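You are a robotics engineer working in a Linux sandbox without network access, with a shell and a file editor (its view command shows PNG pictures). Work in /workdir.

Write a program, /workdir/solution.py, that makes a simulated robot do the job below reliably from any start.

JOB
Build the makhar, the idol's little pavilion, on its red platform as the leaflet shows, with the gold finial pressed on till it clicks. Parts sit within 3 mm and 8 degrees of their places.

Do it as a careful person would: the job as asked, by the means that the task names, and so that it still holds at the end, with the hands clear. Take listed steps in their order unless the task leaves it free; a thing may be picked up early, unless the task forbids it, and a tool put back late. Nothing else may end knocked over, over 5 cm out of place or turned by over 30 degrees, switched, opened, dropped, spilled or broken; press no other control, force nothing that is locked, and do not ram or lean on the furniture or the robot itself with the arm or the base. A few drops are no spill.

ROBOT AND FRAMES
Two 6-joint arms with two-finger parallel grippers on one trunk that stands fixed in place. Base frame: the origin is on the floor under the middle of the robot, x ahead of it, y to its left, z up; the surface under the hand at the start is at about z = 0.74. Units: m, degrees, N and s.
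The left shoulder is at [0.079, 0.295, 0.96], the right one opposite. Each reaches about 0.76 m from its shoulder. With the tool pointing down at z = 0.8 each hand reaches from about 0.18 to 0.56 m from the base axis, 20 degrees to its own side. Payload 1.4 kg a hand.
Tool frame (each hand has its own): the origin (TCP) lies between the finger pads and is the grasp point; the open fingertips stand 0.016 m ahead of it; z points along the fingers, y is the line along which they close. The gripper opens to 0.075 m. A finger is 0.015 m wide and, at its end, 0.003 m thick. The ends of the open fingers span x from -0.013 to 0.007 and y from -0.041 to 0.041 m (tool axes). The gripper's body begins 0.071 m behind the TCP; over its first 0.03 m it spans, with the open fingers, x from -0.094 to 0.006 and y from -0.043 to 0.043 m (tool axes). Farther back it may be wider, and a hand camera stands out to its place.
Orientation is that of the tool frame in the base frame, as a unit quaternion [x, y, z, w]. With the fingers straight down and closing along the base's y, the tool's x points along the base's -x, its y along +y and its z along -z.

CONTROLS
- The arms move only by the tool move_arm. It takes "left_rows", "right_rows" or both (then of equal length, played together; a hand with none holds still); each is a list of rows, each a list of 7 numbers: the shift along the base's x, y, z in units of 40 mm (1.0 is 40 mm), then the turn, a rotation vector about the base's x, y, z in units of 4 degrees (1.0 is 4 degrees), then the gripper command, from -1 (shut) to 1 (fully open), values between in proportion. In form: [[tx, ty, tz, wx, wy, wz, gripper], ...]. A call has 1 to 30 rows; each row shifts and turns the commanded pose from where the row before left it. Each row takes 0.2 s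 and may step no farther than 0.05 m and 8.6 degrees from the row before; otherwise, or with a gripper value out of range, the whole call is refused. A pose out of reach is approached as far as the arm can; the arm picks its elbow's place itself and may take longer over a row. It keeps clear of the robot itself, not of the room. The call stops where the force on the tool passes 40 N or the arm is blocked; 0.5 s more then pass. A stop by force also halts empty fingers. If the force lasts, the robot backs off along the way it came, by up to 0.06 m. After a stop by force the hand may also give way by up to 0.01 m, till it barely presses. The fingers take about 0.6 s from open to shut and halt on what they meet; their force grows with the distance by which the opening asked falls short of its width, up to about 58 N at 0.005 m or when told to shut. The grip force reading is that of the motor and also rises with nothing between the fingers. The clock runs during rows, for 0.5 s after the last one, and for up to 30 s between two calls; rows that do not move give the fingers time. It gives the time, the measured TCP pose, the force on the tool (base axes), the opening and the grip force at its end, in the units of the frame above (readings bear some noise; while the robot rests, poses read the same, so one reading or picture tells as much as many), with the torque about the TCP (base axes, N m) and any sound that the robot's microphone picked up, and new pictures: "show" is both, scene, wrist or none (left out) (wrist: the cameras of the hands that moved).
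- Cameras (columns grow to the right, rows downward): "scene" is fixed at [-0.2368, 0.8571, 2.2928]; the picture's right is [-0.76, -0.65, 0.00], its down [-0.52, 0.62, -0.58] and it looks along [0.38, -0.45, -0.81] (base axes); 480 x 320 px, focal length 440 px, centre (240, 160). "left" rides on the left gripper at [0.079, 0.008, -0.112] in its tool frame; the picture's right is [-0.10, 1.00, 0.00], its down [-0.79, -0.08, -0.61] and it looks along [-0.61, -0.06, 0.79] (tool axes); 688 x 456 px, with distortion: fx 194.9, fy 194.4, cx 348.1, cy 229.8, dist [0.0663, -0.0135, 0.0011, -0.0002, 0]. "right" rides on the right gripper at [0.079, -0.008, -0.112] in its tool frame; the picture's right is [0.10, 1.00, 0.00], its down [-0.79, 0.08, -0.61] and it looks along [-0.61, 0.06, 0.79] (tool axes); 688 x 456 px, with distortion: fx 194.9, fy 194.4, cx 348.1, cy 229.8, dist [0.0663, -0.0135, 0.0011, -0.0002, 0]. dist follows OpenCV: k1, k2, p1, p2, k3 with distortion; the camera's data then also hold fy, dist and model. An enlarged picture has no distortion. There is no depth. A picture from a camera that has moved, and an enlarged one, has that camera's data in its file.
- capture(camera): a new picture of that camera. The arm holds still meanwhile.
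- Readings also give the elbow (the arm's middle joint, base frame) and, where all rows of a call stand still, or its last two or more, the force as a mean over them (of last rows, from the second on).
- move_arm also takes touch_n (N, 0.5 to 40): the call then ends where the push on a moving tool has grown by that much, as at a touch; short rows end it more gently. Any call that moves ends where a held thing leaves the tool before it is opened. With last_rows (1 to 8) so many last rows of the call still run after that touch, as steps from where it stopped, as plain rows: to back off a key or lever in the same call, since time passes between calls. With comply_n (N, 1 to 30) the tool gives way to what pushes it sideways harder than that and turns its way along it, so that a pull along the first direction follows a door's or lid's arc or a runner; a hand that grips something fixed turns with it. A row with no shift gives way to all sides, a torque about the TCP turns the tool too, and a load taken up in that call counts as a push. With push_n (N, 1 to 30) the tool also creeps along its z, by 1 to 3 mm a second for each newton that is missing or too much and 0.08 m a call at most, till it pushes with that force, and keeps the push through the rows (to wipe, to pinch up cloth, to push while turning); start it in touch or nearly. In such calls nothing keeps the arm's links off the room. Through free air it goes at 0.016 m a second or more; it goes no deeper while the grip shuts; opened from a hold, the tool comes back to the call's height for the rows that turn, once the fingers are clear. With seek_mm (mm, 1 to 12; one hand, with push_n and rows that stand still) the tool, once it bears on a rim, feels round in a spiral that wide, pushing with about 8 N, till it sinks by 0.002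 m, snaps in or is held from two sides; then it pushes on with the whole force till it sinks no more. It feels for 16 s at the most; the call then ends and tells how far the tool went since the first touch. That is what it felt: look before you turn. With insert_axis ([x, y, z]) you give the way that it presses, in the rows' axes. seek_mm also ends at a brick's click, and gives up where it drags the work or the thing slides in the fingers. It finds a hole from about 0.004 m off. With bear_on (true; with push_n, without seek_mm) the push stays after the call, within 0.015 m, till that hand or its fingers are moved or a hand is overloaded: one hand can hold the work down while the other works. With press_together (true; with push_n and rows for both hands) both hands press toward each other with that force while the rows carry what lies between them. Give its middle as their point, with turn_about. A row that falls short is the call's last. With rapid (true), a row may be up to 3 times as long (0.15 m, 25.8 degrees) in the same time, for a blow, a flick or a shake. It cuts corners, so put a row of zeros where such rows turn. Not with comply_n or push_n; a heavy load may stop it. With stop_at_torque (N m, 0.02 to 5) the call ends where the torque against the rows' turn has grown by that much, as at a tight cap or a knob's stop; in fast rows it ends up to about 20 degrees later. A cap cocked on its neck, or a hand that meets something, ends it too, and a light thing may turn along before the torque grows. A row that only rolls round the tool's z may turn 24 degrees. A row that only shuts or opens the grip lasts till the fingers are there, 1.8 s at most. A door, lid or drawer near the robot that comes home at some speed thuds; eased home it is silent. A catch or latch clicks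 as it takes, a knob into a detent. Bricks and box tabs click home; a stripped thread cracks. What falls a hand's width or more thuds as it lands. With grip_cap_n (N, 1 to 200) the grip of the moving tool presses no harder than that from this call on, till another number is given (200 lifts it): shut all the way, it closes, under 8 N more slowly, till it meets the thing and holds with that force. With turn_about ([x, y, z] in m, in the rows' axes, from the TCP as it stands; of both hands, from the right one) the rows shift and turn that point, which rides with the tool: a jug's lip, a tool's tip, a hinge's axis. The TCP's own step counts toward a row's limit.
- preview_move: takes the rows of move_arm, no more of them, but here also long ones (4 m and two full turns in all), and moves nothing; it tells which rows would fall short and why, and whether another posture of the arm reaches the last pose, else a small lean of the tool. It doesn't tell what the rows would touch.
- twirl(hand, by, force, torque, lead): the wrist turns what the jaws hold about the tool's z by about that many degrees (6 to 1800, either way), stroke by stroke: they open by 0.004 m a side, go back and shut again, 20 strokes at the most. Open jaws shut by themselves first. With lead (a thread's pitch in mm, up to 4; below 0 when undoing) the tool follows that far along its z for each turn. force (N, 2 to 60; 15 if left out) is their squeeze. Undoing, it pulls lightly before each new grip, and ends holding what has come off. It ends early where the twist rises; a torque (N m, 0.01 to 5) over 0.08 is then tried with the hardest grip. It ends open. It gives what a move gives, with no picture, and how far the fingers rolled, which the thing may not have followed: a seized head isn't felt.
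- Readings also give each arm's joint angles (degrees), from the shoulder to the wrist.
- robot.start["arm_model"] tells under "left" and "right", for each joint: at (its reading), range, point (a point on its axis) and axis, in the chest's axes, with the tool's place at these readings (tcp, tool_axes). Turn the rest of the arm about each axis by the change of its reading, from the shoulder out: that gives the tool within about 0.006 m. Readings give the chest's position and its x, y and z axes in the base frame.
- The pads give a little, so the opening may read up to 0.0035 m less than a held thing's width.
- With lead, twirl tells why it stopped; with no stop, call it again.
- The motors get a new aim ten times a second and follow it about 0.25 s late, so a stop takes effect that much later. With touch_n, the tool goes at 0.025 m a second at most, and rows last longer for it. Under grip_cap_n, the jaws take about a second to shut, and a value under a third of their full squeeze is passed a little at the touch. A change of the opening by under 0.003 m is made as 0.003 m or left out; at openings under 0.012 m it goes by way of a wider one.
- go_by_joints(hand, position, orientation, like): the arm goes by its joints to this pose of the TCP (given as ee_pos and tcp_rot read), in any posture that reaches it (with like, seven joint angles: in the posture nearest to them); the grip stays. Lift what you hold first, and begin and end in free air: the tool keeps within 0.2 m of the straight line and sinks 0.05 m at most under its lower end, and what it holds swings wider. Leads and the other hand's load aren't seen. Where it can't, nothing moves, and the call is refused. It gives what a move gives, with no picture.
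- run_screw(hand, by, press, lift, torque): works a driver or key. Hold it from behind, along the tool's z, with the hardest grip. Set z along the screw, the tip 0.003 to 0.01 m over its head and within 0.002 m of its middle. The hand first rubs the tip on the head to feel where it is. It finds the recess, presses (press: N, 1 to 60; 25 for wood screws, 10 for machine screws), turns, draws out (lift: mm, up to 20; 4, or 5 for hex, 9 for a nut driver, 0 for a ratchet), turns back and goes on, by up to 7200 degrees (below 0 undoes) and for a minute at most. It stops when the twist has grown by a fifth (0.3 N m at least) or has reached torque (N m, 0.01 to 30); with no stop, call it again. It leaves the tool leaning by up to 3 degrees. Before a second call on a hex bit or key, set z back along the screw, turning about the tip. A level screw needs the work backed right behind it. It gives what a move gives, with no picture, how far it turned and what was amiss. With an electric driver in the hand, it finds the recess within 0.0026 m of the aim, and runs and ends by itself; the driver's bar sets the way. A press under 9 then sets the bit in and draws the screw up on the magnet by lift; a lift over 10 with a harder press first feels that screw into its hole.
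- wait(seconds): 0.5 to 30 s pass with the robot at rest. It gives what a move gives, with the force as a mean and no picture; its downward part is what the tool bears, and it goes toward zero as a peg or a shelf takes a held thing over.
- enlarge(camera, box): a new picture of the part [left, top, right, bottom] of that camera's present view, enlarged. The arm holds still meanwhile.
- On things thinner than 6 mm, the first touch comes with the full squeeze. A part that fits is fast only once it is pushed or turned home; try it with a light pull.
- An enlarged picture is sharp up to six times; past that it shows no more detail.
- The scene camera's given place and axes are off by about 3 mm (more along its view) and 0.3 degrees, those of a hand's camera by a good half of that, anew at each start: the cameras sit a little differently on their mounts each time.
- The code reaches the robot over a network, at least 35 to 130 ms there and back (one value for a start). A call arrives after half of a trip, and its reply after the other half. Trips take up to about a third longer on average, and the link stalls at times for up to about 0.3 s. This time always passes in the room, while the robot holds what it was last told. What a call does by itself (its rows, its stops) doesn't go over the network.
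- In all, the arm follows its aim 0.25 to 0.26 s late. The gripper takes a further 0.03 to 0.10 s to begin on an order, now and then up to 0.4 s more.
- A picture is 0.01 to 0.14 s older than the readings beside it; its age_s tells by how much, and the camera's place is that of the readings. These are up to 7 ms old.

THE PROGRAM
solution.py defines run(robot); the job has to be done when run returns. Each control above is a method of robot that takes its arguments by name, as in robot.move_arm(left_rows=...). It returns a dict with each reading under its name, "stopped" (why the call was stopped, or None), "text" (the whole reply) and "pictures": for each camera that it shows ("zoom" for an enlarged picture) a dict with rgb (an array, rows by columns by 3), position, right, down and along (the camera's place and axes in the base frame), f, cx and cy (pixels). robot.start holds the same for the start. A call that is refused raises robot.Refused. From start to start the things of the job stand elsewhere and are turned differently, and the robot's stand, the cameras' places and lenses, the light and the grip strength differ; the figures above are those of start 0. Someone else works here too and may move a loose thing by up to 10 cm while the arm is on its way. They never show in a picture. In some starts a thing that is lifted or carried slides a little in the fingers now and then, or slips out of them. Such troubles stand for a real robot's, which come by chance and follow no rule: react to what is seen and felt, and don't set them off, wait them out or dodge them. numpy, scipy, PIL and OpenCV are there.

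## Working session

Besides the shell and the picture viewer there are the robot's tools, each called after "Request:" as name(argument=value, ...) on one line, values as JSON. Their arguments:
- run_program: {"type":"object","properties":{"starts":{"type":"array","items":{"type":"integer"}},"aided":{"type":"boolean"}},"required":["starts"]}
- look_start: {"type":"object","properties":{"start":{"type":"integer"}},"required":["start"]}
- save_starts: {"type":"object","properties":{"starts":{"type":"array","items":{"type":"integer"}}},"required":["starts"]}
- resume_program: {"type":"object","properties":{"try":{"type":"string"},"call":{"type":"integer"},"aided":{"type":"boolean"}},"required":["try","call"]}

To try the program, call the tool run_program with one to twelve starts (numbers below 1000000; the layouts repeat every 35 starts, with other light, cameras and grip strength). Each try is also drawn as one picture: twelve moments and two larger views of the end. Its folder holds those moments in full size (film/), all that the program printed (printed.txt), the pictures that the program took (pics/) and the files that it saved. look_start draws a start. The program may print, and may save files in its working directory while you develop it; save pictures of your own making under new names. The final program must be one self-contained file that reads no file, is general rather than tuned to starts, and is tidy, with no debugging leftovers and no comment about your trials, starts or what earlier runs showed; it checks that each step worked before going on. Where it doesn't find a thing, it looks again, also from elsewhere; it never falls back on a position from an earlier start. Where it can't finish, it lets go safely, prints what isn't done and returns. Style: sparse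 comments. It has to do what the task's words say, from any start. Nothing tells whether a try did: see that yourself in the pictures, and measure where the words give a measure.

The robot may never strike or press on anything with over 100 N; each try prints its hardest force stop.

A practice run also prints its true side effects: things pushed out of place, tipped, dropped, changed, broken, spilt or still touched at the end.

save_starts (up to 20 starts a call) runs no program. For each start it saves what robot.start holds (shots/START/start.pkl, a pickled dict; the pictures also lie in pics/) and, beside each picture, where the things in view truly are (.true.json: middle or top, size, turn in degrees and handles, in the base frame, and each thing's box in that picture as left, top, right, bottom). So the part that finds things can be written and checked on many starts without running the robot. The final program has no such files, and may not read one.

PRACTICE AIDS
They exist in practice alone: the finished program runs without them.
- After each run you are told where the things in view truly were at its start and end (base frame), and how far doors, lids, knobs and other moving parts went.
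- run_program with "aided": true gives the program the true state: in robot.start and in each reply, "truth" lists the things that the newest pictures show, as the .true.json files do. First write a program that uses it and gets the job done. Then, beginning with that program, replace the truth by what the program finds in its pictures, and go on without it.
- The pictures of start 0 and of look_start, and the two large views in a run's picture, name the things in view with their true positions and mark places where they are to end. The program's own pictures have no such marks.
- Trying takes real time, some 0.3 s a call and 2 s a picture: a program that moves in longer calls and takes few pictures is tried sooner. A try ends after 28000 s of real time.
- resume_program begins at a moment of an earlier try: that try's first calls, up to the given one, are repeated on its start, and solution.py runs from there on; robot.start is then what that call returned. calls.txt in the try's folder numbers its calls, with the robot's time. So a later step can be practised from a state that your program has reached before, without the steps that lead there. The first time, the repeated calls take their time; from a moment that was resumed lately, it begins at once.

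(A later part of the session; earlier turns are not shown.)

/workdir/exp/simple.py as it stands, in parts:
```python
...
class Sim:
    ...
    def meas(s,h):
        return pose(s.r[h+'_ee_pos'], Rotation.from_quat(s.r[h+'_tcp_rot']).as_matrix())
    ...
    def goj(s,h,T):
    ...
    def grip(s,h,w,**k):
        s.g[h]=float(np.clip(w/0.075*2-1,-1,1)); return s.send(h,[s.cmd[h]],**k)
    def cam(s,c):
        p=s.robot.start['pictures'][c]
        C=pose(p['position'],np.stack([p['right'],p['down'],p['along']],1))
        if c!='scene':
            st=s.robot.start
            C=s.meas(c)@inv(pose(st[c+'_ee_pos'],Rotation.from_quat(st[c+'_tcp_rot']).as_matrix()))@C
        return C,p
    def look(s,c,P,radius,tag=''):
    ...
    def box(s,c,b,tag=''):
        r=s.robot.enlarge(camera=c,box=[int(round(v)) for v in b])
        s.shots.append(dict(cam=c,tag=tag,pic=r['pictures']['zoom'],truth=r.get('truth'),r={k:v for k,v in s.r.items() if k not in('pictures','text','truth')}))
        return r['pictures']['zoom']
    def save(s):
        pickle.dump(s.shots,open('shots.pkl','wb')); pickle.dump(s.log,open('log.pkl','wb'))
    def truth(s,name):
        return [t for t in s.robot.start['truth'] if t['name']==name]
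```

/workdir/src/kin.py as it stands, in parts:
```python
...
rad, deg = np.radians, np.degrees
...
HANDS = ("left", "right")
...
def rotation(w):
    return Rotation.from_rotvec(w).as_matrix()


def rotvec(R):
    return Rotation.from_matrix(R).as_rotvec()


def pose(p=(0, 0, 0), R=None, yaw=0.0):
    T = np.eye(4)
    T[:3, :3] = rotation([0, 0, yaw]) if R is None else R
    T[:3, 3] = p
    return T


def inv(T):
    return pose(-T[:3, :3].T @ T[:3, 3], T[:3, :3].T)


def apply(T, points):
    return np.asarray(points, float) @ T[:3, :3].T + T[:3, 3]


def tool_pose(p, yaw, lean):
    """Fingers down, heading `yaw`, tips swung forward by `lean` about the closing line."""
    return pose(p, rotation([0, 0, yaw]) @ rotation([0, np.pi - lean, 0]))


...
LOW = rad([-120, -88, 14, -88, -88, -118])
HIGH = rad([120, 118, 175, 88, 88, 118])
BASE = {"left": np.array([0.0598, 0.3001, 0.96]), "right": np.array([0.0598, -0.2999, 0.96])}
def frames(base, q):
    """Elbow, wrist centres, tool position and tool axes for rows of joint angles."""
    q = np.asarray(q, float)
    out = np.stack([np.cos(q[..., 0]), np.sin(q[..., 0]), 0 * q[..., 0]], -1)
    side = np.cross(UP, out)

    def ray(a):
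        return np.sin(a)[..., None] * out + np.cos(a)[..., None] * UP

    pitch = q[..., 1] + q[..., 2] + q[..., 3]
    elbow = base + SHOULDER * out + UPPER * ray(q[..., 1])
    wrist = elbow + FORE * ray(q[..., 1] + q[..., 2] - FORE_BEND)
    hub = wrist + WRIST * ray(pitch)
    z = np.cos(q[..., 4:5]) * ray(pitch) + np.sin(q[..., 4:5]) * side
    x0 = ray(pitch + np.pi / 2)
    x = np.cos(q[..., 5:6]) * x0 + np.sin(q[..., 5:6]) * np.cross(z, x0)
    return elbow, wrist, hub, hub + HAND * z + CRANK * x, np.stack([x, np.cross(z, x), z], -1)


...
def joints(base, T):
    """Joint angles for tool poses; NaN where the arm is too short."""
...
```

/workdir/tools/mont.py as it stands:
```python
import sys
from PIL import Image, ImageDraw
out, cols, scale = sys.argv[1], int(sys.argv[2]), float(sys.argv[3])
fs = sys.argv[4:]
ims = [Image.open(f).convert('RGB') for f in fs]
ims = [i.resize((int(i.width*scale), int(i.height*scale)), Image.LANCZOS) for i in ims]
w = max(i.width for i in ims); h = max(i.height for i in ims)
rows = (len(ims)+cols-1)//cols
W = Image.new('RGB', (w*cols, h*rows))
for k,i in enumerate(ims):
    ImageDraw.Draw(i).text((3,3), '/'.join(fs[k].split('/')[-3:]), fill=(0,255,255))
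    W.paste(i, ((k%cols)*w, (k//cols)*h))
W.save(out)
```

Request:
run_program(starts=[10], aided=true)

```text
start 10: the program ran to its end; ended at 19 s after 12 calls; force stops 0; side effects: none; picture: runs/005_start10/film.png
truly, at the start (base frame, m): red platform middle [0.477, -0.043, 0.759], turned -91.0 degrees; yellow seat middle [0.3, 0.133, 0.758], turned 0.0 degrees; green back panel middle [0.483, -0.435, 0.812], turned 0.0 degrees; green railing middle [0.438, -0.225, 0.779], turned -90.0 degrees; green railing middle [0.438, -0.325, 0.779], turned -90.0 degrees; cream pillar middle [0.61, -0.445, 0.859], turned -90.0 degrees; cream pillar middle [0.61, -0.365, 0.859], turned -90.0 degrees; cream pillar middle [0.61, -0.285, 0.859], turned -90.0 degrees; cream pillar middle [0.61, -0.205, 0.859], turned -90.0 degrees; red beam middle [0.334, -0.275, 0.766], turned -90.0 degrees; orange arch middle [0.493, -0.28, 0.783], turned -90.0 degrees; red beam middle [0.388, -0.275, 0.766], turned -90.0 degrees; orange arch middle [0.549, -0.28, 0.783], turned -90.0 degrees; red roof middle [0.543, 0.215, 0.794], turned -90.0 degrees; yellow corner dome middle [0.535, 0.422, 0.756], turned 157.0 degrees; yellow corner dome middle [0.475, 0.457, 0.756], turned -35.0 degrees
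truly, at the end (base frame, m): red platform middle [0.477, -0.043, 0.759], turned -91.0 degrees; yellow seat middle [0.3, 0.133, 0.758], turned 0.0 degrees; green back panel middle [0.483, -0.435, 0.812], turned 0.0 degrees; green railing middle [0.438, -0.225, 0.779], turned -90.0 degrees; green railing middle [0.438, -0.325, 0.779], turned -90.0 degrees; cream pillar middle [0.61, -0.445, 0.859], turned -90.0 degrees; cream pillar middle [0.61, -0.365, 0.859], turned -90.0 degrees; cream pillar middle [0.61, -0.285, 0.859], turned -90.0 degrees; cream pillar middle [0.61, -0.205, 0.859], turned -90.0 degrees; red beam middle [0.334, -0.275, 0.766], turned -90.0 degrees; orange arch middle [0.493, -0.28, 0.783], turned -90.0 degrees; red beam middle [0.388, -0.275, 0.766], turned -90.0 degrees; orange arch middle [0.549, -0.28, 0.783], turned -90.0 degrees; red roof middle [0.543, 0.215, 0.794], turned -90.0 degrees; yellow corner dome middle [0.535, 0.422, 0.756], turned 157.0 degrees; yellow corner dome middle [0.475, 0.457, 0.756], turned -35.0 degrees
unreachable [ 0.33 -0.22  1.06] [ -1.   1.  89.  91.  45. -92.]
```

```bash
cd /workdir && cat > solution.py <<'EOF'
import sys
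sys.path.insert(0,'/workdir/exp')
from simple import *
def run(robot):
    s=Sim(robot)
    s.goj('right',tool_pose([0.36,-0.12,1.02],rad(75),rad(35)))
    for yaw in (0,-90,55):
        s.goj('left',tool_pose([0.33,0.1,0.89],rad(yaw),0))
        for w in (0.075,0.0):
            s.grip('left',w)
            s.look('right',[0.33,0.1,0.99],0.15,'grip')
            s.look('right',[0.33,0.1,0.92],0.06,'grip')
        s.look('scene',[0.33,0.1,1.0],0.15,'grip')
    s.save()
EOF
```

```text
(no output)
```

Request:
run_program(starts=[10], aided=true)

```text
start 10: the program ran to its end; ended at 25 s after 25 calls; force stops 0; side effects: none; picture: runs/006_start10/film.png
truly, at the start (base frame, m): red platform middle [0.477, -0.043, 0.759], turned -91.0 degrees; yellow seat middle [0.3, 0.133, 0.758], turned 0.0 degrees; green back panel middle [0.483, -0.435, 0.812], turned 0.0 degrees; green railing middle [0.438, -0.225, 0.779], turned -90.0 degrees; green railing middle [0.438, -0.325, 0.779], turned -90.0 degrees; cream pillar middle [0.61, -0.445, 0.859], turned -90.0 degrees; cream pillar middle [0.61, -0.365, 0.859], turned -90.0 degrees; cream pillar middle [0.61, -0.285, 0.859], turned -90.0 degrees; cream pillar middle [0.61, -0.205, 0.859], turned -90.0 degrees; red beam middle [0.334, -0.275, 0.766], turned -90.0 degrees; orange arch middle [0.493, -0.28, 0.783], turned -90.0 degrees; red beam middle [0.388, -0.275, 0.766], turned -90.0 degrees; orange arch middle [0.549, -0.28, 0.783], turned -90.0 degrees; red roof middle [0.543, 0.215, 0.794], turned -90.0 degrees; yellow corner dome middle [0.535, 0.422, 0.756], turned 157.0 degrees; yellow corner dome middle [0.475, 0.457, 0.756], turned -35.0 degrees
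truly, at the end (base frame, m): red platform middle [0.477, -0.043, 0.759], turned -91.0 degrees; yellow seat middle [0.3, 0.133, 0.758], turned 0.0 degrees; green back panel middle [0.483, -0.435, 0.812], turned 0.0 degrees; green railing middle [0.438, -0.225, 0.779], turned -90.0 degrees; green railing middle [0.438, -0.325, 0.779], turned -90.0 degrees; cream pillar middle [0.61, -0.445, 0.859], turned -90.0 degrees; cream pillar middle [0.61, -0.365, 0.859], turned -90.0 degrees; cream pillar middle [0.61, -0.285, 0.859], turned -90.0 degrees; cream pillar middle [0.61, -0.205, 0.859], turned -90.0 degrees; red beam middle [0.334, -0.275, 0.766], turned -90.0 degrees; orange arch middle [0.493, -0.28, 0.783], turned -90.0 degrees; red beam middle [0.388, -0.275, 0.766], turned -90.0 degrees; orange arch middle [0.549, -0.28, 0.783], turned -90.0 degrees; red roof middle [0.543, 0.215, 0.794], turned -90.0 degrees; yellow corner dome middle [0.535, 0.422, 0.756], turned 157.0 degrees; yellow corner dome middle [0.475, 0.457, 0.756], turned -35.0 degrees
```

```bash
cd /workdir && python3 tools/mont.py /tmp/a.png 5 0.58 runs/006_start10/pics/*zoom.png
```

```text
(no output)
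```

View /tmp/a.png

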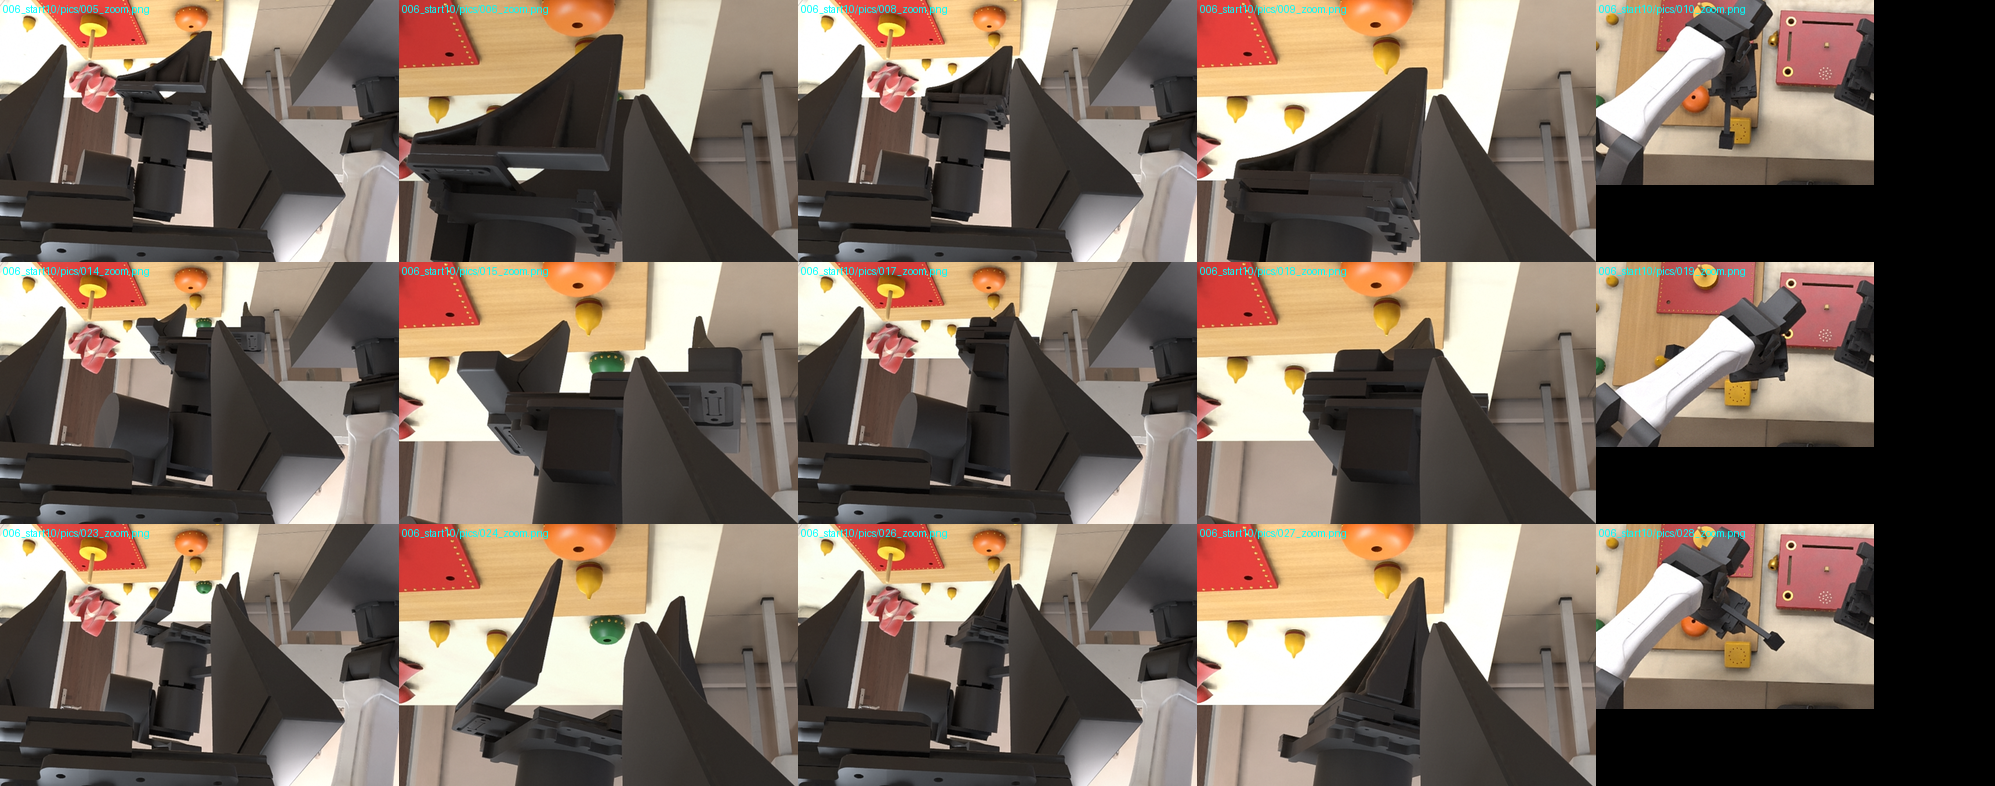

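```bash
cd /workdir && cat > solution.py <<'EOF'
import sys
sys.path.insert(0,'/workdir/exp')
from simple import *
def run(robot):
    s=Sim(robot); rng=np.random.default_rng(1)
    P=np.array(s.truth('red platform')[0]['centre']); 
    pil=np.array([t['centre'] for t in s.truth('cream pillar')]); o=np.array([pil[0,0]-0.61,pil[:,1].max()+0.105,0])
    park={'left':tool_pose([0.25,0.48,1.0],rad(30),0),'right':tool_pose([0.25,-0.48,1.0],rad(-30),0)}
    for h in HANDS: s.goj(h,park[h])
    s.look('scene',P,0.1,'plat'); s.look('scene',o+[0.543,0.315,0.77],0.1,'roof')
    for q in ([0.37,-0.175,0.77],[0.52,-0.18,0.79],[0.483,-0.335,0.81],[0.61,-0.15,0.86],[0.61,-0.3,0.86],[0.36,0.3,0.76]):
        s.look('scene',o+q,0.1,'rack')
    s.look('scene',o+[0.47,-0.22,0.76],0.22,'board'); s.look('scene',o+[0.47,0.34,0.76],0.22,'board'); s.look('scene',o+[0.72,0.07,0.88],0.22,'leaflet')
    for h in HANDS:
        sg=1 if h=='left' else -1
        for w in (0.075,0.05,0.024,0.0):
            s.grip(h,w); s.box(h,[190,170,530,395],'fingers'); s.box(h,[285,170,411,253],'fingers')
        n=0
        while n<36:
            p=np.array([rng.uniform(0.27,0.47)+o[0],P[1]+sg*rng.uniform(-0.1,0.35),rng.uniform(0.9,1.03)])
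            az=np.arctan2(p[1]-0.3*sg,p[0]-0.06)
            T=tool_pose(p,az+rad(rng.uniform(-100,100)),rad(rng.uniform(-25,55)))
            q=joints(BASE[h],T)
            if not ((q>LOW+0.1)&(q<HIGH-0.05)).all() or q[2]<rad(30): continue
            C=T@inv(s.meas(h))@s.cam(h)[0]; X=apply(inv(C),P)
            if X[2]<0.1 or abs(X[0]/X[2])>1.2 or not -0.8<X[1]/X[2]<0.1: continue
            s.goj(h,T); n+=1
            s.look(h,P,0.11,'plat')
            if h=='left':
                s.look(h,o+[0.543,0.315,0.78],0.11,'roof'); s.look(h,o+[0.36,0.3,0.76],0.09,'loose')
            else:
                s.look(h,o+[0.44,-0.19,0.78],0.13,'rack'); s.look(h,o+[0.61,-0.2,0.86],0.13,'pillars')
        s.goj(h,park[h])
    s.save()
EOF
```

```text
(no output)
```

Request:
run_program(starts=[13,19,8], aided=true)

```text
start 13: the program ran to its end; ended at 268 s after 294 calls; force stops 0; side effects: none; picture: runs/007_start13/film.png
truly, at the start (base frame, m): red platform middle [0.527, 0.056, 0.759], turned -88.0 degrees; yellow seat middle [0.353, 0.24, 0.761], turned -90.0 degrees; green back panel middle [0.483, -0.335, 0.812], turned 0.0 degrees; green railing middle [0.438, -0.125, 0.779], turned -90.0 degrees; green railing middle [0.438, -0.225, 0.779], turned -90.0 degrees; cream pillar middle [0.61, -0.345, 0.859], turned -90.0 degrees; cream pillar middle [0.61, -0.265, 0.859], turned -90.0 degrees; cream pillar middle [0.61, -0.185, 0.859], turned -90.0 degrees; cream pillar middle [0.61, -0.105, 0.859], turned -90.0 degrees; red beam middle [0.334, -0.175, 0.766], turned -90.0 degrees; orange arch middle [0.493, -0.18, 0.783], turned -90.0 degrees; red beam middle [0.388, -0.175, 0.766], turned -90.0 degrees; orange arch middle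 [0.549, -0.18, 0.783], turned -90.0 degrees; red roof middle [0.543, 0.315, 0.794], turned -90.0 degrees; yellow corner dome middle [0.354, 0.487, 0.768], turned 0.0 degrees; yellow corner dome middle [0.51, 0.558, 0.756], turned -109.0 degrees
truly, at the end (base frame, m): red platform middle [0.527, 0.056, 0.759], turned -88.0 degrees; yellow seat middle [0.353, 0.24, 0.761], turned -90.0 degrees; green back panel middle [0.483, -0.335, 0.812], turned 0.0 degrees; green railing middle [0.438, -0.125, 0.779], turned -90.0 degrees; green railing middle [0.438, -0.225, 0.779], turned -90.0 degrees; cream pillar middle [0.61, -0.345, 0.859], turned -90.0 degrees; cream pillar middle [0.61, -0.265, 0.859], turned -90.0 degrees; cream pillar middle [0.61, -0.185, 0.859], turned -90.0 degrees; cream pillar middle [0.61, -0.105, 0.859], turned -90.0 degrees; red beam middle [0.334, -0.175, 0.766], turned -90.0 degrees; orange arch middle [0.493, -0.18, 0.783], turned -90.0 degrees; red beam middle [0.388, -0.175, 0.766], turned -90.0 degrees; orange arch middle [0.549, -0.18, 0.783], turned -90.0 degrees; red roof middle [0.543, 0.315, 0.794], turned -90.0 degrees; yellow corner dome middle [0.354, 0.487, 0.768], turned 0.0 degrees; yellow corner dome middle [0.51, 0.558, 0.756], turned -109.0 degrees

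start 19: the program ran to its end; ended at 247 s after 295 calls; force stops 0; side effects: none; picture: runs/007_start19/film.png
truly, at the start (base frame, m): red platform middle [0.524, -0.09, 0.759], turned -101.0 degrees; yellow seat middle [0.353, 0.09, 0.761], turned -90.0 degrees; green back panel middle [0.483, -0.485, 0.812], turned 0.0 degrees; green railing middle [0.438, -0.275, 0.779], turned -90.0 degrees; green railing middle [0.438, -0.375, 0.779], turned -90.0 degrees; cream pillar middle [0.61, -0.495, 0.859], turned -90.0 degrees; cream pillar middle [0.61, -0.415, 0.859], turned -90.0 degrees; cream pillar middle [0.61, -0.335, 0.859], turned -90.0 degrees; cream pillar middle [0.61, -0.255, 0.859], turned -90.0 degrees; red beam middle [0.334, -0.325, 0.766], turned -90.0 degrees; orange arch middle [0.493, -0.33, 0.783], turned -90.0 degrees; red beam middle [0.388, -0.325, 0.766], turned -90.0 degrees; orange arch middle [0.582, -0.323, 0.778], turned -90.0 degrees; red roof middle [0.543, 0.165, 0.794], turned -90.0 degrees; yellow corner dome middle [0.276, 0.374, 0.752], turned 19.0 degrees; yellow corner dome middle [0.423, 0.386, 0.752], turned -15.0 degrees
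truly, at the end (base frame, m): red platform middle [0.524, -0.09, 0.759], turned -101.0 degrees; yellow seat middle [0.353, 0.09, 0.761], turned -90.0 degrees; green back panel middle [0.483, -0.485, 0.812], turned 0.0 degrees; green railing middle [0.438, -0.275, 0.779], turned -90.0 degrees; green railing middle [0.438, -0.375, 0.779], turned -90.0 degrees; cream pillar middle [0.61, -0.495, 0.859], turned -90.0 degrees; cream pillar middle [0.61, -0.415, 0.859], turned -90.0 degrees; cream pillar middle [0.61, -0.335, 0.859], turned -90.0 degrees; cream pillar middle [0.61, -0.255, 0.859], turned -90.0 degrees; red beam middle [0.334, -0.325, 0.766], turned -90.0 degrees; orange arch middle [0.493, -0.33, 0.783], turned -90.0 degrees; red beam middle [0.388, -0.325, 0.766], turned -90.0 degrees; orange arch middle [0.582, -0.323, 0.778], turned -90.0 degrees; red roof middle [0.543, 0.165, 0.794], turned -90.0 degrees; yellow corner dome middle [0.276, 0.374, 0.752], turned 19.0 degrees; yellow corner dome middle [0.423, 0.386, 0.752], turned -15.0 degrees

start 8: the program ran to its end; ended at 257 s after 292 calls; force stops 0; side effects: none; picture: runs/007_start8/film.png
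truly, at the start (base frame, m): red platform middle [0.551, 0.115, 0.759], turned -86.0 degrees; yellow seat middle [0.328, 0.291, 0.761], turned -136.0 degrees; green back panel middle [0.483, -0.285, 0.812], turned 0.0 degrees; green railing middle [0.438, -0.075, 0.779], turned -90.0 degrees; green railing middle [0.438, -0.175, 0.779], turned -90.0 degrees; cream pillar middle [0.61, -0.295, 0.859], turned -90.0 degrees; cream pillar middle [0.61, -0.215, 0.859], turned -90.0 degrees; cream pillar middle [0.61, -0.135, 0.859], turned -90.0 degrees; cream pillar middle [0.61, -0.055, 0.859], turned -90.0 degrees; red beam middle [0.334, -0.125, 0.766], turned -90.0 degrees; orange arch middle [0.493, -0.13, 0.783], turned -90.0 degrees; red beam middle [0.388, -0.125, 0.766], turned -90.0 degrees; orange arch middle [0.549, -0.13, 0.783], turned -90.0 degrees; red roof middle [0.544, 0.425, 0.794], turned -93.0 degrees; yellow corner dome middle [0.402, 0.592, 0.75], turned 20.0 degrees; yellow corner dome middle [0.522, 0.572, 0.756], turned -5.0 degrees
truly, at the end (base frame, m): red platform middle [0.551, 0.115, 0.759], turned -86.0 degrees; yellow seat middle [0.328, 0.291, 0.761], turned -136.0 degrees; green back panel middle [0.483, -0.285, 0.812], turned 0.0 degrees; green railing middle [0.438, -0.075, 0.779], turned -90.0 degrees; green railing middle [0.438, -0.175, 0.779], turned -90.0 degrees; cream pillar middle [0.61, -0.295, 0.859], turned -90.0 degrees; cream pillar middle [0.61, -0.215, 0.859], turned -90.0 degrees; cream pillar middle [0.61, -0.135, 0.859], turned -90.0 degrees; cream pillar middle [0.61, -0.055, 0.859], turned -90.0 degrees; red beam middle [0.334, -0.125, 0.766], turned -90.0 degrees; orange arch middle [0.493, -0.13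, 0.783], turned -90.0 degrees; red beam middle [0.388, -0.125, 0.766], turned -90.0 degrees; orange arch middle [0.549, -0.13, 0.783], turned -90.0 degrees; red roof middle [0.544, 0.425, 0.794], turned -93.0 degrees; yellow corner dome middle [0.402, 0.592, 0.75], turned 20.0 degrees; yellow corner dome middle [0.522, 0.572, 0.756], turned -5.0 degrees
```

```bash
cd /workdir; ls -la --time-style=full-iso runs/00[7-9]*/ | grep -E "runs|pkl|solution|film.png"; df -h . | tail -1
```

```text
runs/007_start13/:
-rw-r--r-- 1 agent agent   1558409 1970-01-01 00:00:00.000000000 +0000 film.png
-rw-r--r-- 1 agent agent    373536 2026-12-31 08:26:57.564886795 +0000 log.pkl
-rw-r--r-- 1 agent agent 191412329 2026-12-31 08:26:57.560886795 +0000 shots.pkl
-rw-r--r-- 1 agent agent      1909 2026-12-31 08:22:54.365991700 +0000 solution.py
runs/007_start19/:
-rw-r--r-- 1 agent agent   1484195 1970-01-01 00:00:00.000000000 +0000 film.png
-rw-r--r-- 1 agent agent    373715 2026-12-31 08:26:43.440886120 +0000 log.pkl
-rw-r--r-- 1 agent agent 192348224 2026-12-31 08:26:43.436886120 +0000 shots.pkl
-rw-r--r-- 1 agent agent      1909 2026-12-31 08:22:54.628415331 +0000 solution.py
runs/007_start8/:
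-rw-r--r-- 1 agent agent   1450024 1970-01-01 00:00:00.000000000 +0000 film.png
-rw-r--r-- 1 agent agent    373568 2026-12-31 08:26:26.704885320 +0000 log.pkl
-rw-r--r-- 1 agent agent 189540539 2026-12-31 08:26:26.700885320 +0000 shots.pkl
-rw-r--r-- 1 agent agent      1909 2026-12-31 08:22:55.248377675 +0000 solution.py
/dev/vda        252G  2.3G   79G   3% /
```

```bash
cd /workdir
cat > exp/sheet.py <<'EOF'
import pickle,sys,cv2,numpy as np
def sheet(ims,cols,scale,out,labels=None):
    H=max(i.shape[0] for i in ims); W=max(i.shape[1] for i in ims); T=[]
    for k,i in enumerate(ims):
        t=np.zeros((H,W,3),'u1'); t[:i.shape[0],:i.shape[1]]=i
        t=cv2.resize(t,None,fx=scale,fy=scale,interpolation=cv2.INTER_AREA if scale<1 else cv2.INTER_CUBIC)
        if labels is not None: cv2.putText(t,str(labels[k]),(4,16),0,0.55,(0,255,255),2)
        T.append(t)
    while len(T)%cols: T.append(T[0]*0)
    cv2.imwrite(out,np.vstack([np.hstack(T[i:i+cols]) for i in range(0,len(T),cols)])[...,::-1])
EOF
python3 -c "
import sys; sys.path.insert(0,'exp')
from sheet import *
S=pickle.load(open('runs/007_start19/shots.pkl','rb'))
I=[i for i,s in enumerate(S) if s['cam']=='scene'][2:]+[i for i,s in enumerate(S) if s['cam']=='right' and s['tag'] in('rack','pillars')][:7]
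sheet([S[i]['pic']['rgb'] if S[i]['cam']!='scene' else cv2.resize(S[i]['pic']['rgb'],(678,452)) for i in I],4,0.7,'/tmp/a.png',I)
"
python3 -c "
import json
for s in range(35):
    seen={}
    for c in ['scene','left','right']:
        for t in json.load(open(f'shots/{s}/pics/000_{c}.true.json'))['things']:
            seen[(t['name'],tuple(t['centre']))]=t
    px=[t['centre'] for t in seen.values() if t['name']=='cream pillar']
    import numpy as np
    dx=np.median([p[0] for p in px])-0.61; dy=max(p[1] for p in px)+0.105
    nom={(0.61,-0.345),(0.61,-0.265),(0.61,-0.185),(0.61,-0.105),(0.483,-0.335),(0.438,-0.225),(0.438,-0.125),(0.493,-0.18),(0.549,-0.18),(0.334,-0.175),(0.388,-0.175),(0.543,0.315)}
    for t in seen.values():
        c=(round(t['centre'][0]-dx,3),round(t['centre'][1]-dy,3))
        if t['name'] not in('red platform','yellow seat','yellow corner dome') and (c not in nom or t['tilt']): print(s,t['name'],float(c[0]),float(c[1]),t['yaw'],t['tilt'],t['foot_top_z'])
    if len(seen)!=16: print(s,len(seen))
"
```

```text
8 red roof 0.544 0.375 -93.0 0 [0.752, 0.836]
9 orange arch 0.372 -0.288 4.0 94 [0.752, 0.778]
12 orange arch 0.412 -0.29 -1.0 90 [0.752, 0.774]
19 orange arch 0.582 -0.173 -90.0 20 [0.749, 0.806]
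20 green back panel 0.482 -0.334 -1.0 0 [0.752, 0.872]
20 green railing 0.439 -0.123 -91.0 0 [0.752, 0.806]
20 green railing 0.438 -0.223 -91.0 0 [0.752, 0.806]
20 cream pillar 0.609 -0.345 -91.0 0 [0.754, 0.965]
20 cream pillar 0.611 -0.105 -91.0 0 [0.754, 0.965]
20 red beam 0.334 -0.172 -91.0 0 [0.76, 0.772]
20 orange arch 0.493 -0.179 -91.0 0 [0.757, 0.81]
20 red beam 0.388 -0.173 -91.0 0 [0.76, 0.772]
20 orange arch 0.697 -0.259 -78.0 0 [0.74, 0.793]
20 red roof 0.563 0.314 -90.0 0 [0.752, 0.836]
22 green back panel 0.485 -0.337 1.0 0 [0.752, 0.872]
22 green railing 0.437 -0.128 -89.0 0 [0.752, 0.806]
22 green railing 0.438 -0.228 -89.0 0 [0.752, 0.806]
22 cream pillar 0.612 -0.345 -89.0 0 [0.754, 0.965]
22 cream pillar 0.611 -0.265 -89.0 0 [0.754, 0.965]
22 cream pillar 0.609 -0.185 -89.0 0 [0.754, 0.965]
22 cream pillar 0.608 -0.105 -89.0 0 [0.754, 0.965]
22 red beam 0.333 -0.179 -89.0 0 [0.76, 0.772]
22 orange arch 0.492 -0.182 -89.0 0 [0.757, 0.81]
22 red beam 0.387 -0.178 -89.0 0 [0.76, 0.772]
22 orange arch 0.548 -0.181 -89.0 0 [0.757, 0.81]
22 red roof 0.547 0.311 -90.0 0 [0.752, 0.836]
32 red roof 0.54 0.324 -90.0 0 [0.752, 0.836]
```

View /tmp/a.png

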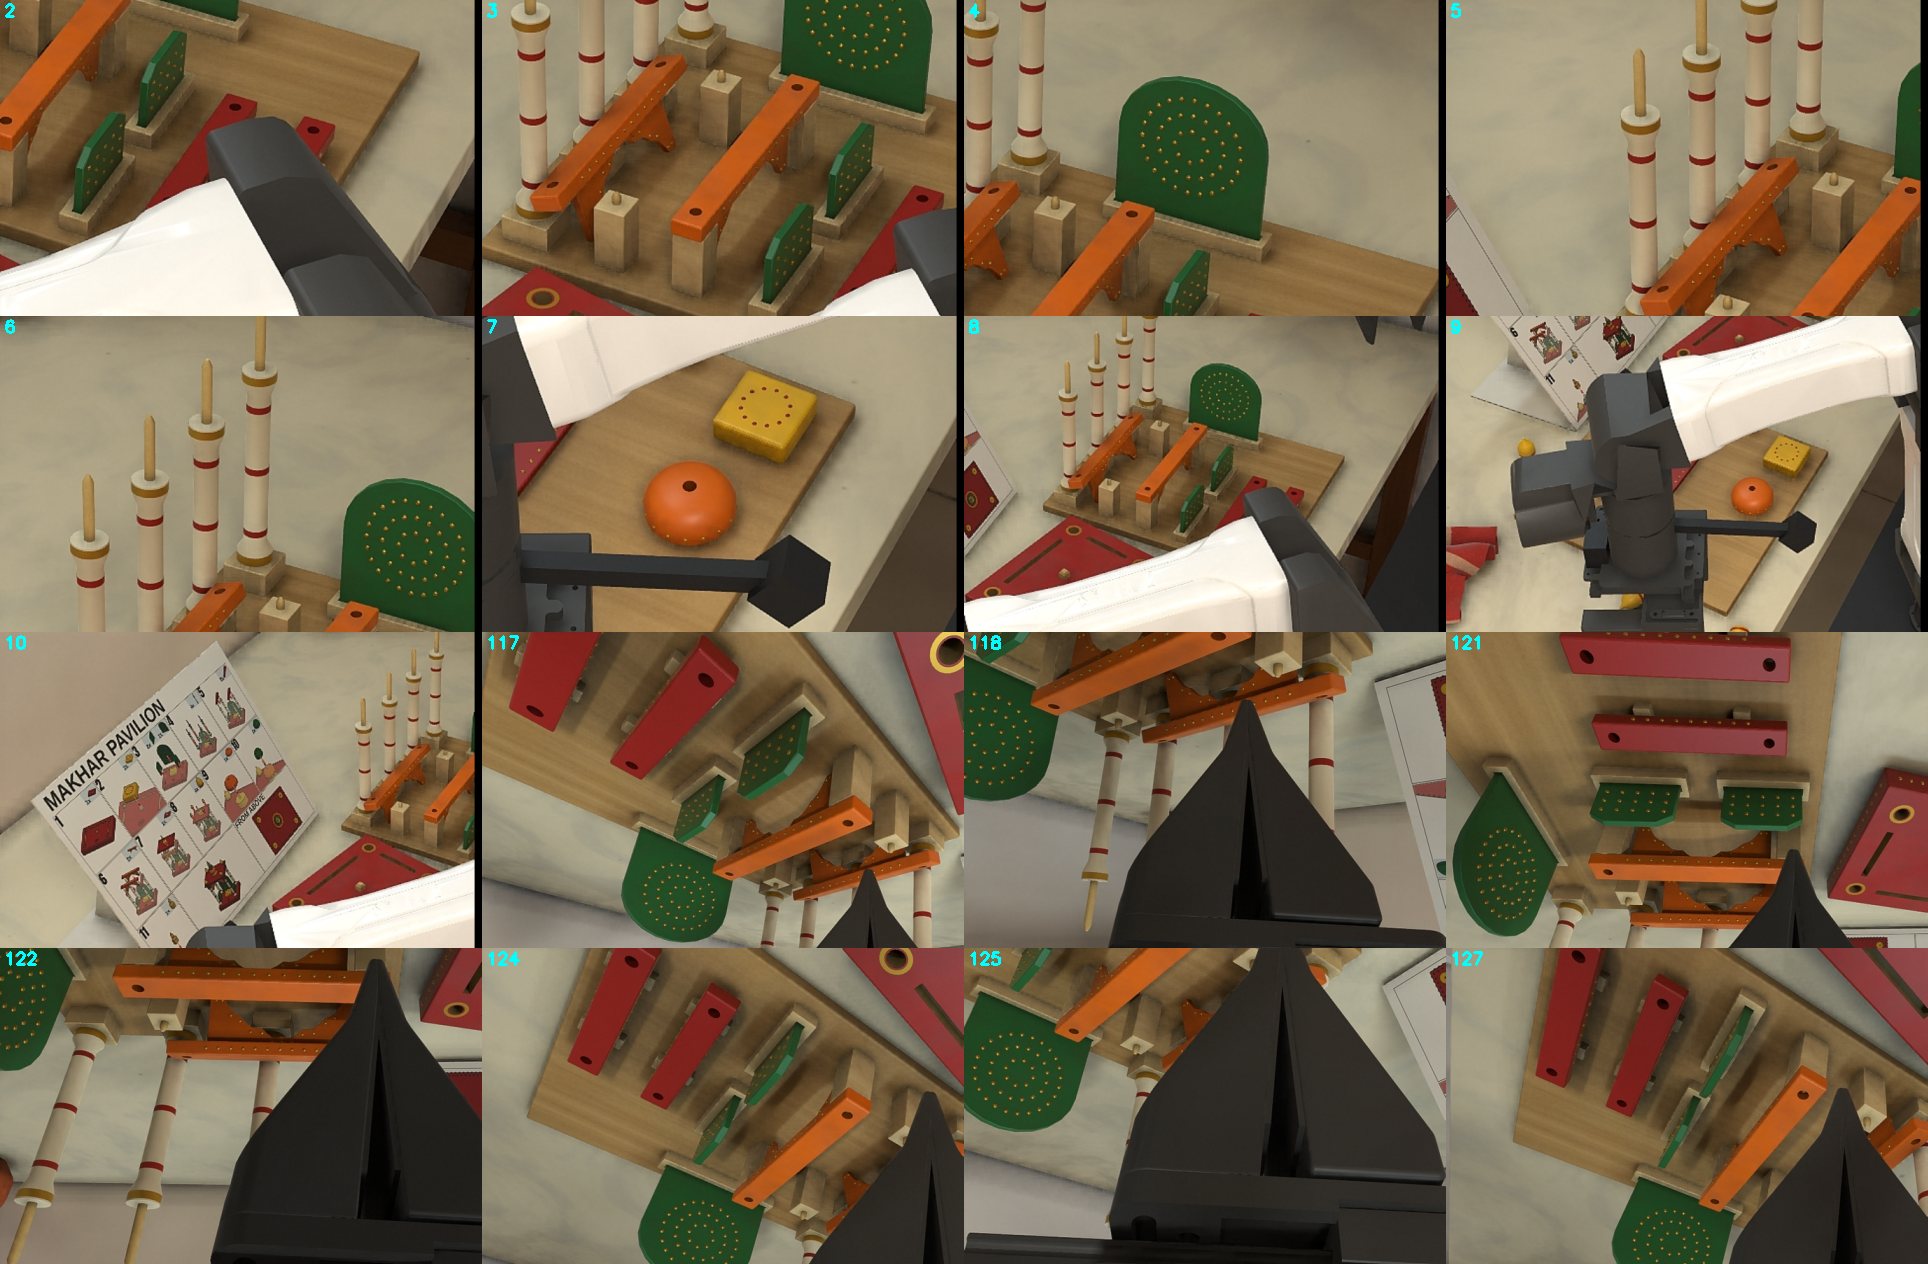

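```bash
cd /workdir
cat > exp/rect.py <<'EOF'
import sys; sys.path.insert(0,'/workdir/exp'); sys.path.insert(0,'/workdir/src')
from sheet import *
from kin import *
def campose(p): 
    R=np.stack([p['right'],p['down'],p['along']],1); return pose(p['position'],rotation(rotvec(R)))
def proj(p,C,X):
    Y=apply(inv(C),X); return Y[...,:2]/Y[...,2:]*p['f']+[p['cx'],p['cy']]
def rect(p,C,T,xr,yr,res,grid=10):
    xs=np.arange(xr[0],xr[1],res); ys=np.arange(yr[1],yr[0],-res)
    X,Y=np.meshgrid(xs,ys); u=proj(p,C,apply(T,np.stack([X,Y,0*X],-1)/1000)).astype('f4')
    im=cv2.remap(p['rgb'],u[...,0],u[...,1],cv2.INTER_CUBIC)
    if grid:
        o=im.copy()
        for x in range(int(np.ceil(xr[0]/grid))*grid,int(xr[1]),grid):
            c=int(round((x-xr[0])/res)); cv2.line(o,(c,0),(c,len(ys)),(0,0,255),1); cv2.putText(im,str(x),(c+1,10),0,0.35,(0,0,255),1);cv2.putText(o,str(x),(c+1,10),0,0.35,(0,0,255),1)
        for y in range(int(np.ceil(yr[0]/grid))*grid,int(yr[1]),grid):
            c=int(round((yr[1]-y)/res)); cv2.line(o,(0,c),(len(xs),c),(0,0,255),1); cv2.putText(im,str(y),(1,c-1),0,0.35,(0,0,255),1);cv2.putText(o,str(y),(1,c-1),0,0.35,(0,0,255),1)
        im=cv2.addWeighted(im,0.7,o,0.3,0)
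    return im
def rings(rgb):
    hsv=cv2.cvtColor(cv2.GaussianBlur(rgb,(0,0),0.7),cv2.COLOR_RGB2HSV).astype(int)
    red=(((hsv[...,0]<8)|(hsv[...,0]>160))&(hsv[...,1]>70)).astype('u1')
    cs,hi=cv2.findContours(red,cv2.RETR_CCOMP,cv2.CHAIN_APPROX_NONE); out=[]
    for c,h in zip(cs,hi[0]):
        if h[3]<0 or len(c)<30: continue
        e=cv2.fitEllipse(c); a=cv2.contourArea(c)
        if abs(a/(np.pi*e[1][0]*e[1][1]/4)-1)>0.03 or a<120: continue
        m=np.zeros(red.shape,'u1'); cv2.drawContours(m,[c],0,1,-1); v=hsv[m>0]
        y=((v[:,0]>12)&(v[:,0]<35)&(v[:,2]>0.75*v[:,2].max())).mean()
        cen=hsv[int(e[0][1]),int(e[0][0]),2]
        if 0.3<y<0.75 and cen<0.7*v[:,2].max(): out.append(e[0])
    return np.array(out)
EOF
cat > /tmp/e1.py <<'EOF'
import sys; sys.path.insert(0,'/workdir/exp')
from rect import *
S=pickle.load(open('runs/007_start13/shots.pkl','rb'))
p=S[0]['pic']; C=campose(p); u=rings(p['rgb']); print(u)
d=np.c_[(u-[p['cx'],p['cy']])/p['f'],np.ones(len(u))]@C[:3,:3].T
X=C[:3,3]+d*((0.766-C[2,3])/d[:,2])[:,None]; print(X, X.mean(0))
print([round(np.linalg.norm(a-b)*1000,2) for i,a in enumerate(X) for b in X[:i]])
off=X.mean(0)-[0.527,0.056,0.766]
e=X[np.argsort(X[:,1])]; v=e[:2].mean(0)-e[2:].mean(0); yaw=np.arctan2(v[1],v[0]); print(deg(yaw))
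a=rect(p,C,pose(X.mean(0),yaw=yaw),(-110,110),(-90,90),0.23)
p=S[1]['pic']; b=rect(p,C,pose(off+[0.543,0.315,0.758],yaw=rad(-90)),(-110,110),(-90,90),0.23)
p=S[8]['pic']; c=rect(p,C,pose(off+[0.47,-0.22,0.752],yaw=rad(-90)),(-220,220),(-180,180),0.46,20)
p=S[9]['pic']; d=rect(p,C,pose(off+[0.47,0.34,0.752],yaw=rad(-90)),(-220,220),(-180,180),0.46,20)
sheet([a,b,c,d],2,1,'/tmp/a.png')
EOF
python3 /tmp/e1.py
```

```text
[[133.22145081 250.54501343]
 [382.46453857 208.49996948]
 [108.55593109  84.34046936]
 [351.72183228  44.27568817]]
[[ 0.47664482  0.12868369  0.766     ]
 [ 0.48205452 -0.02680886  0.766     ]
 [ 0.58651173  0.13246708  0.766     ]
 [ 0.59200996 -0.02313099  0.766     ]] [0.53430526 0.05280273 0.766     ]
[np.float64(155.59), np.float64(109.93), np.float64(190.47), np.float64(190.67), np.float64(110.02), np.float64(155.7)]
-87.99183213905856
```

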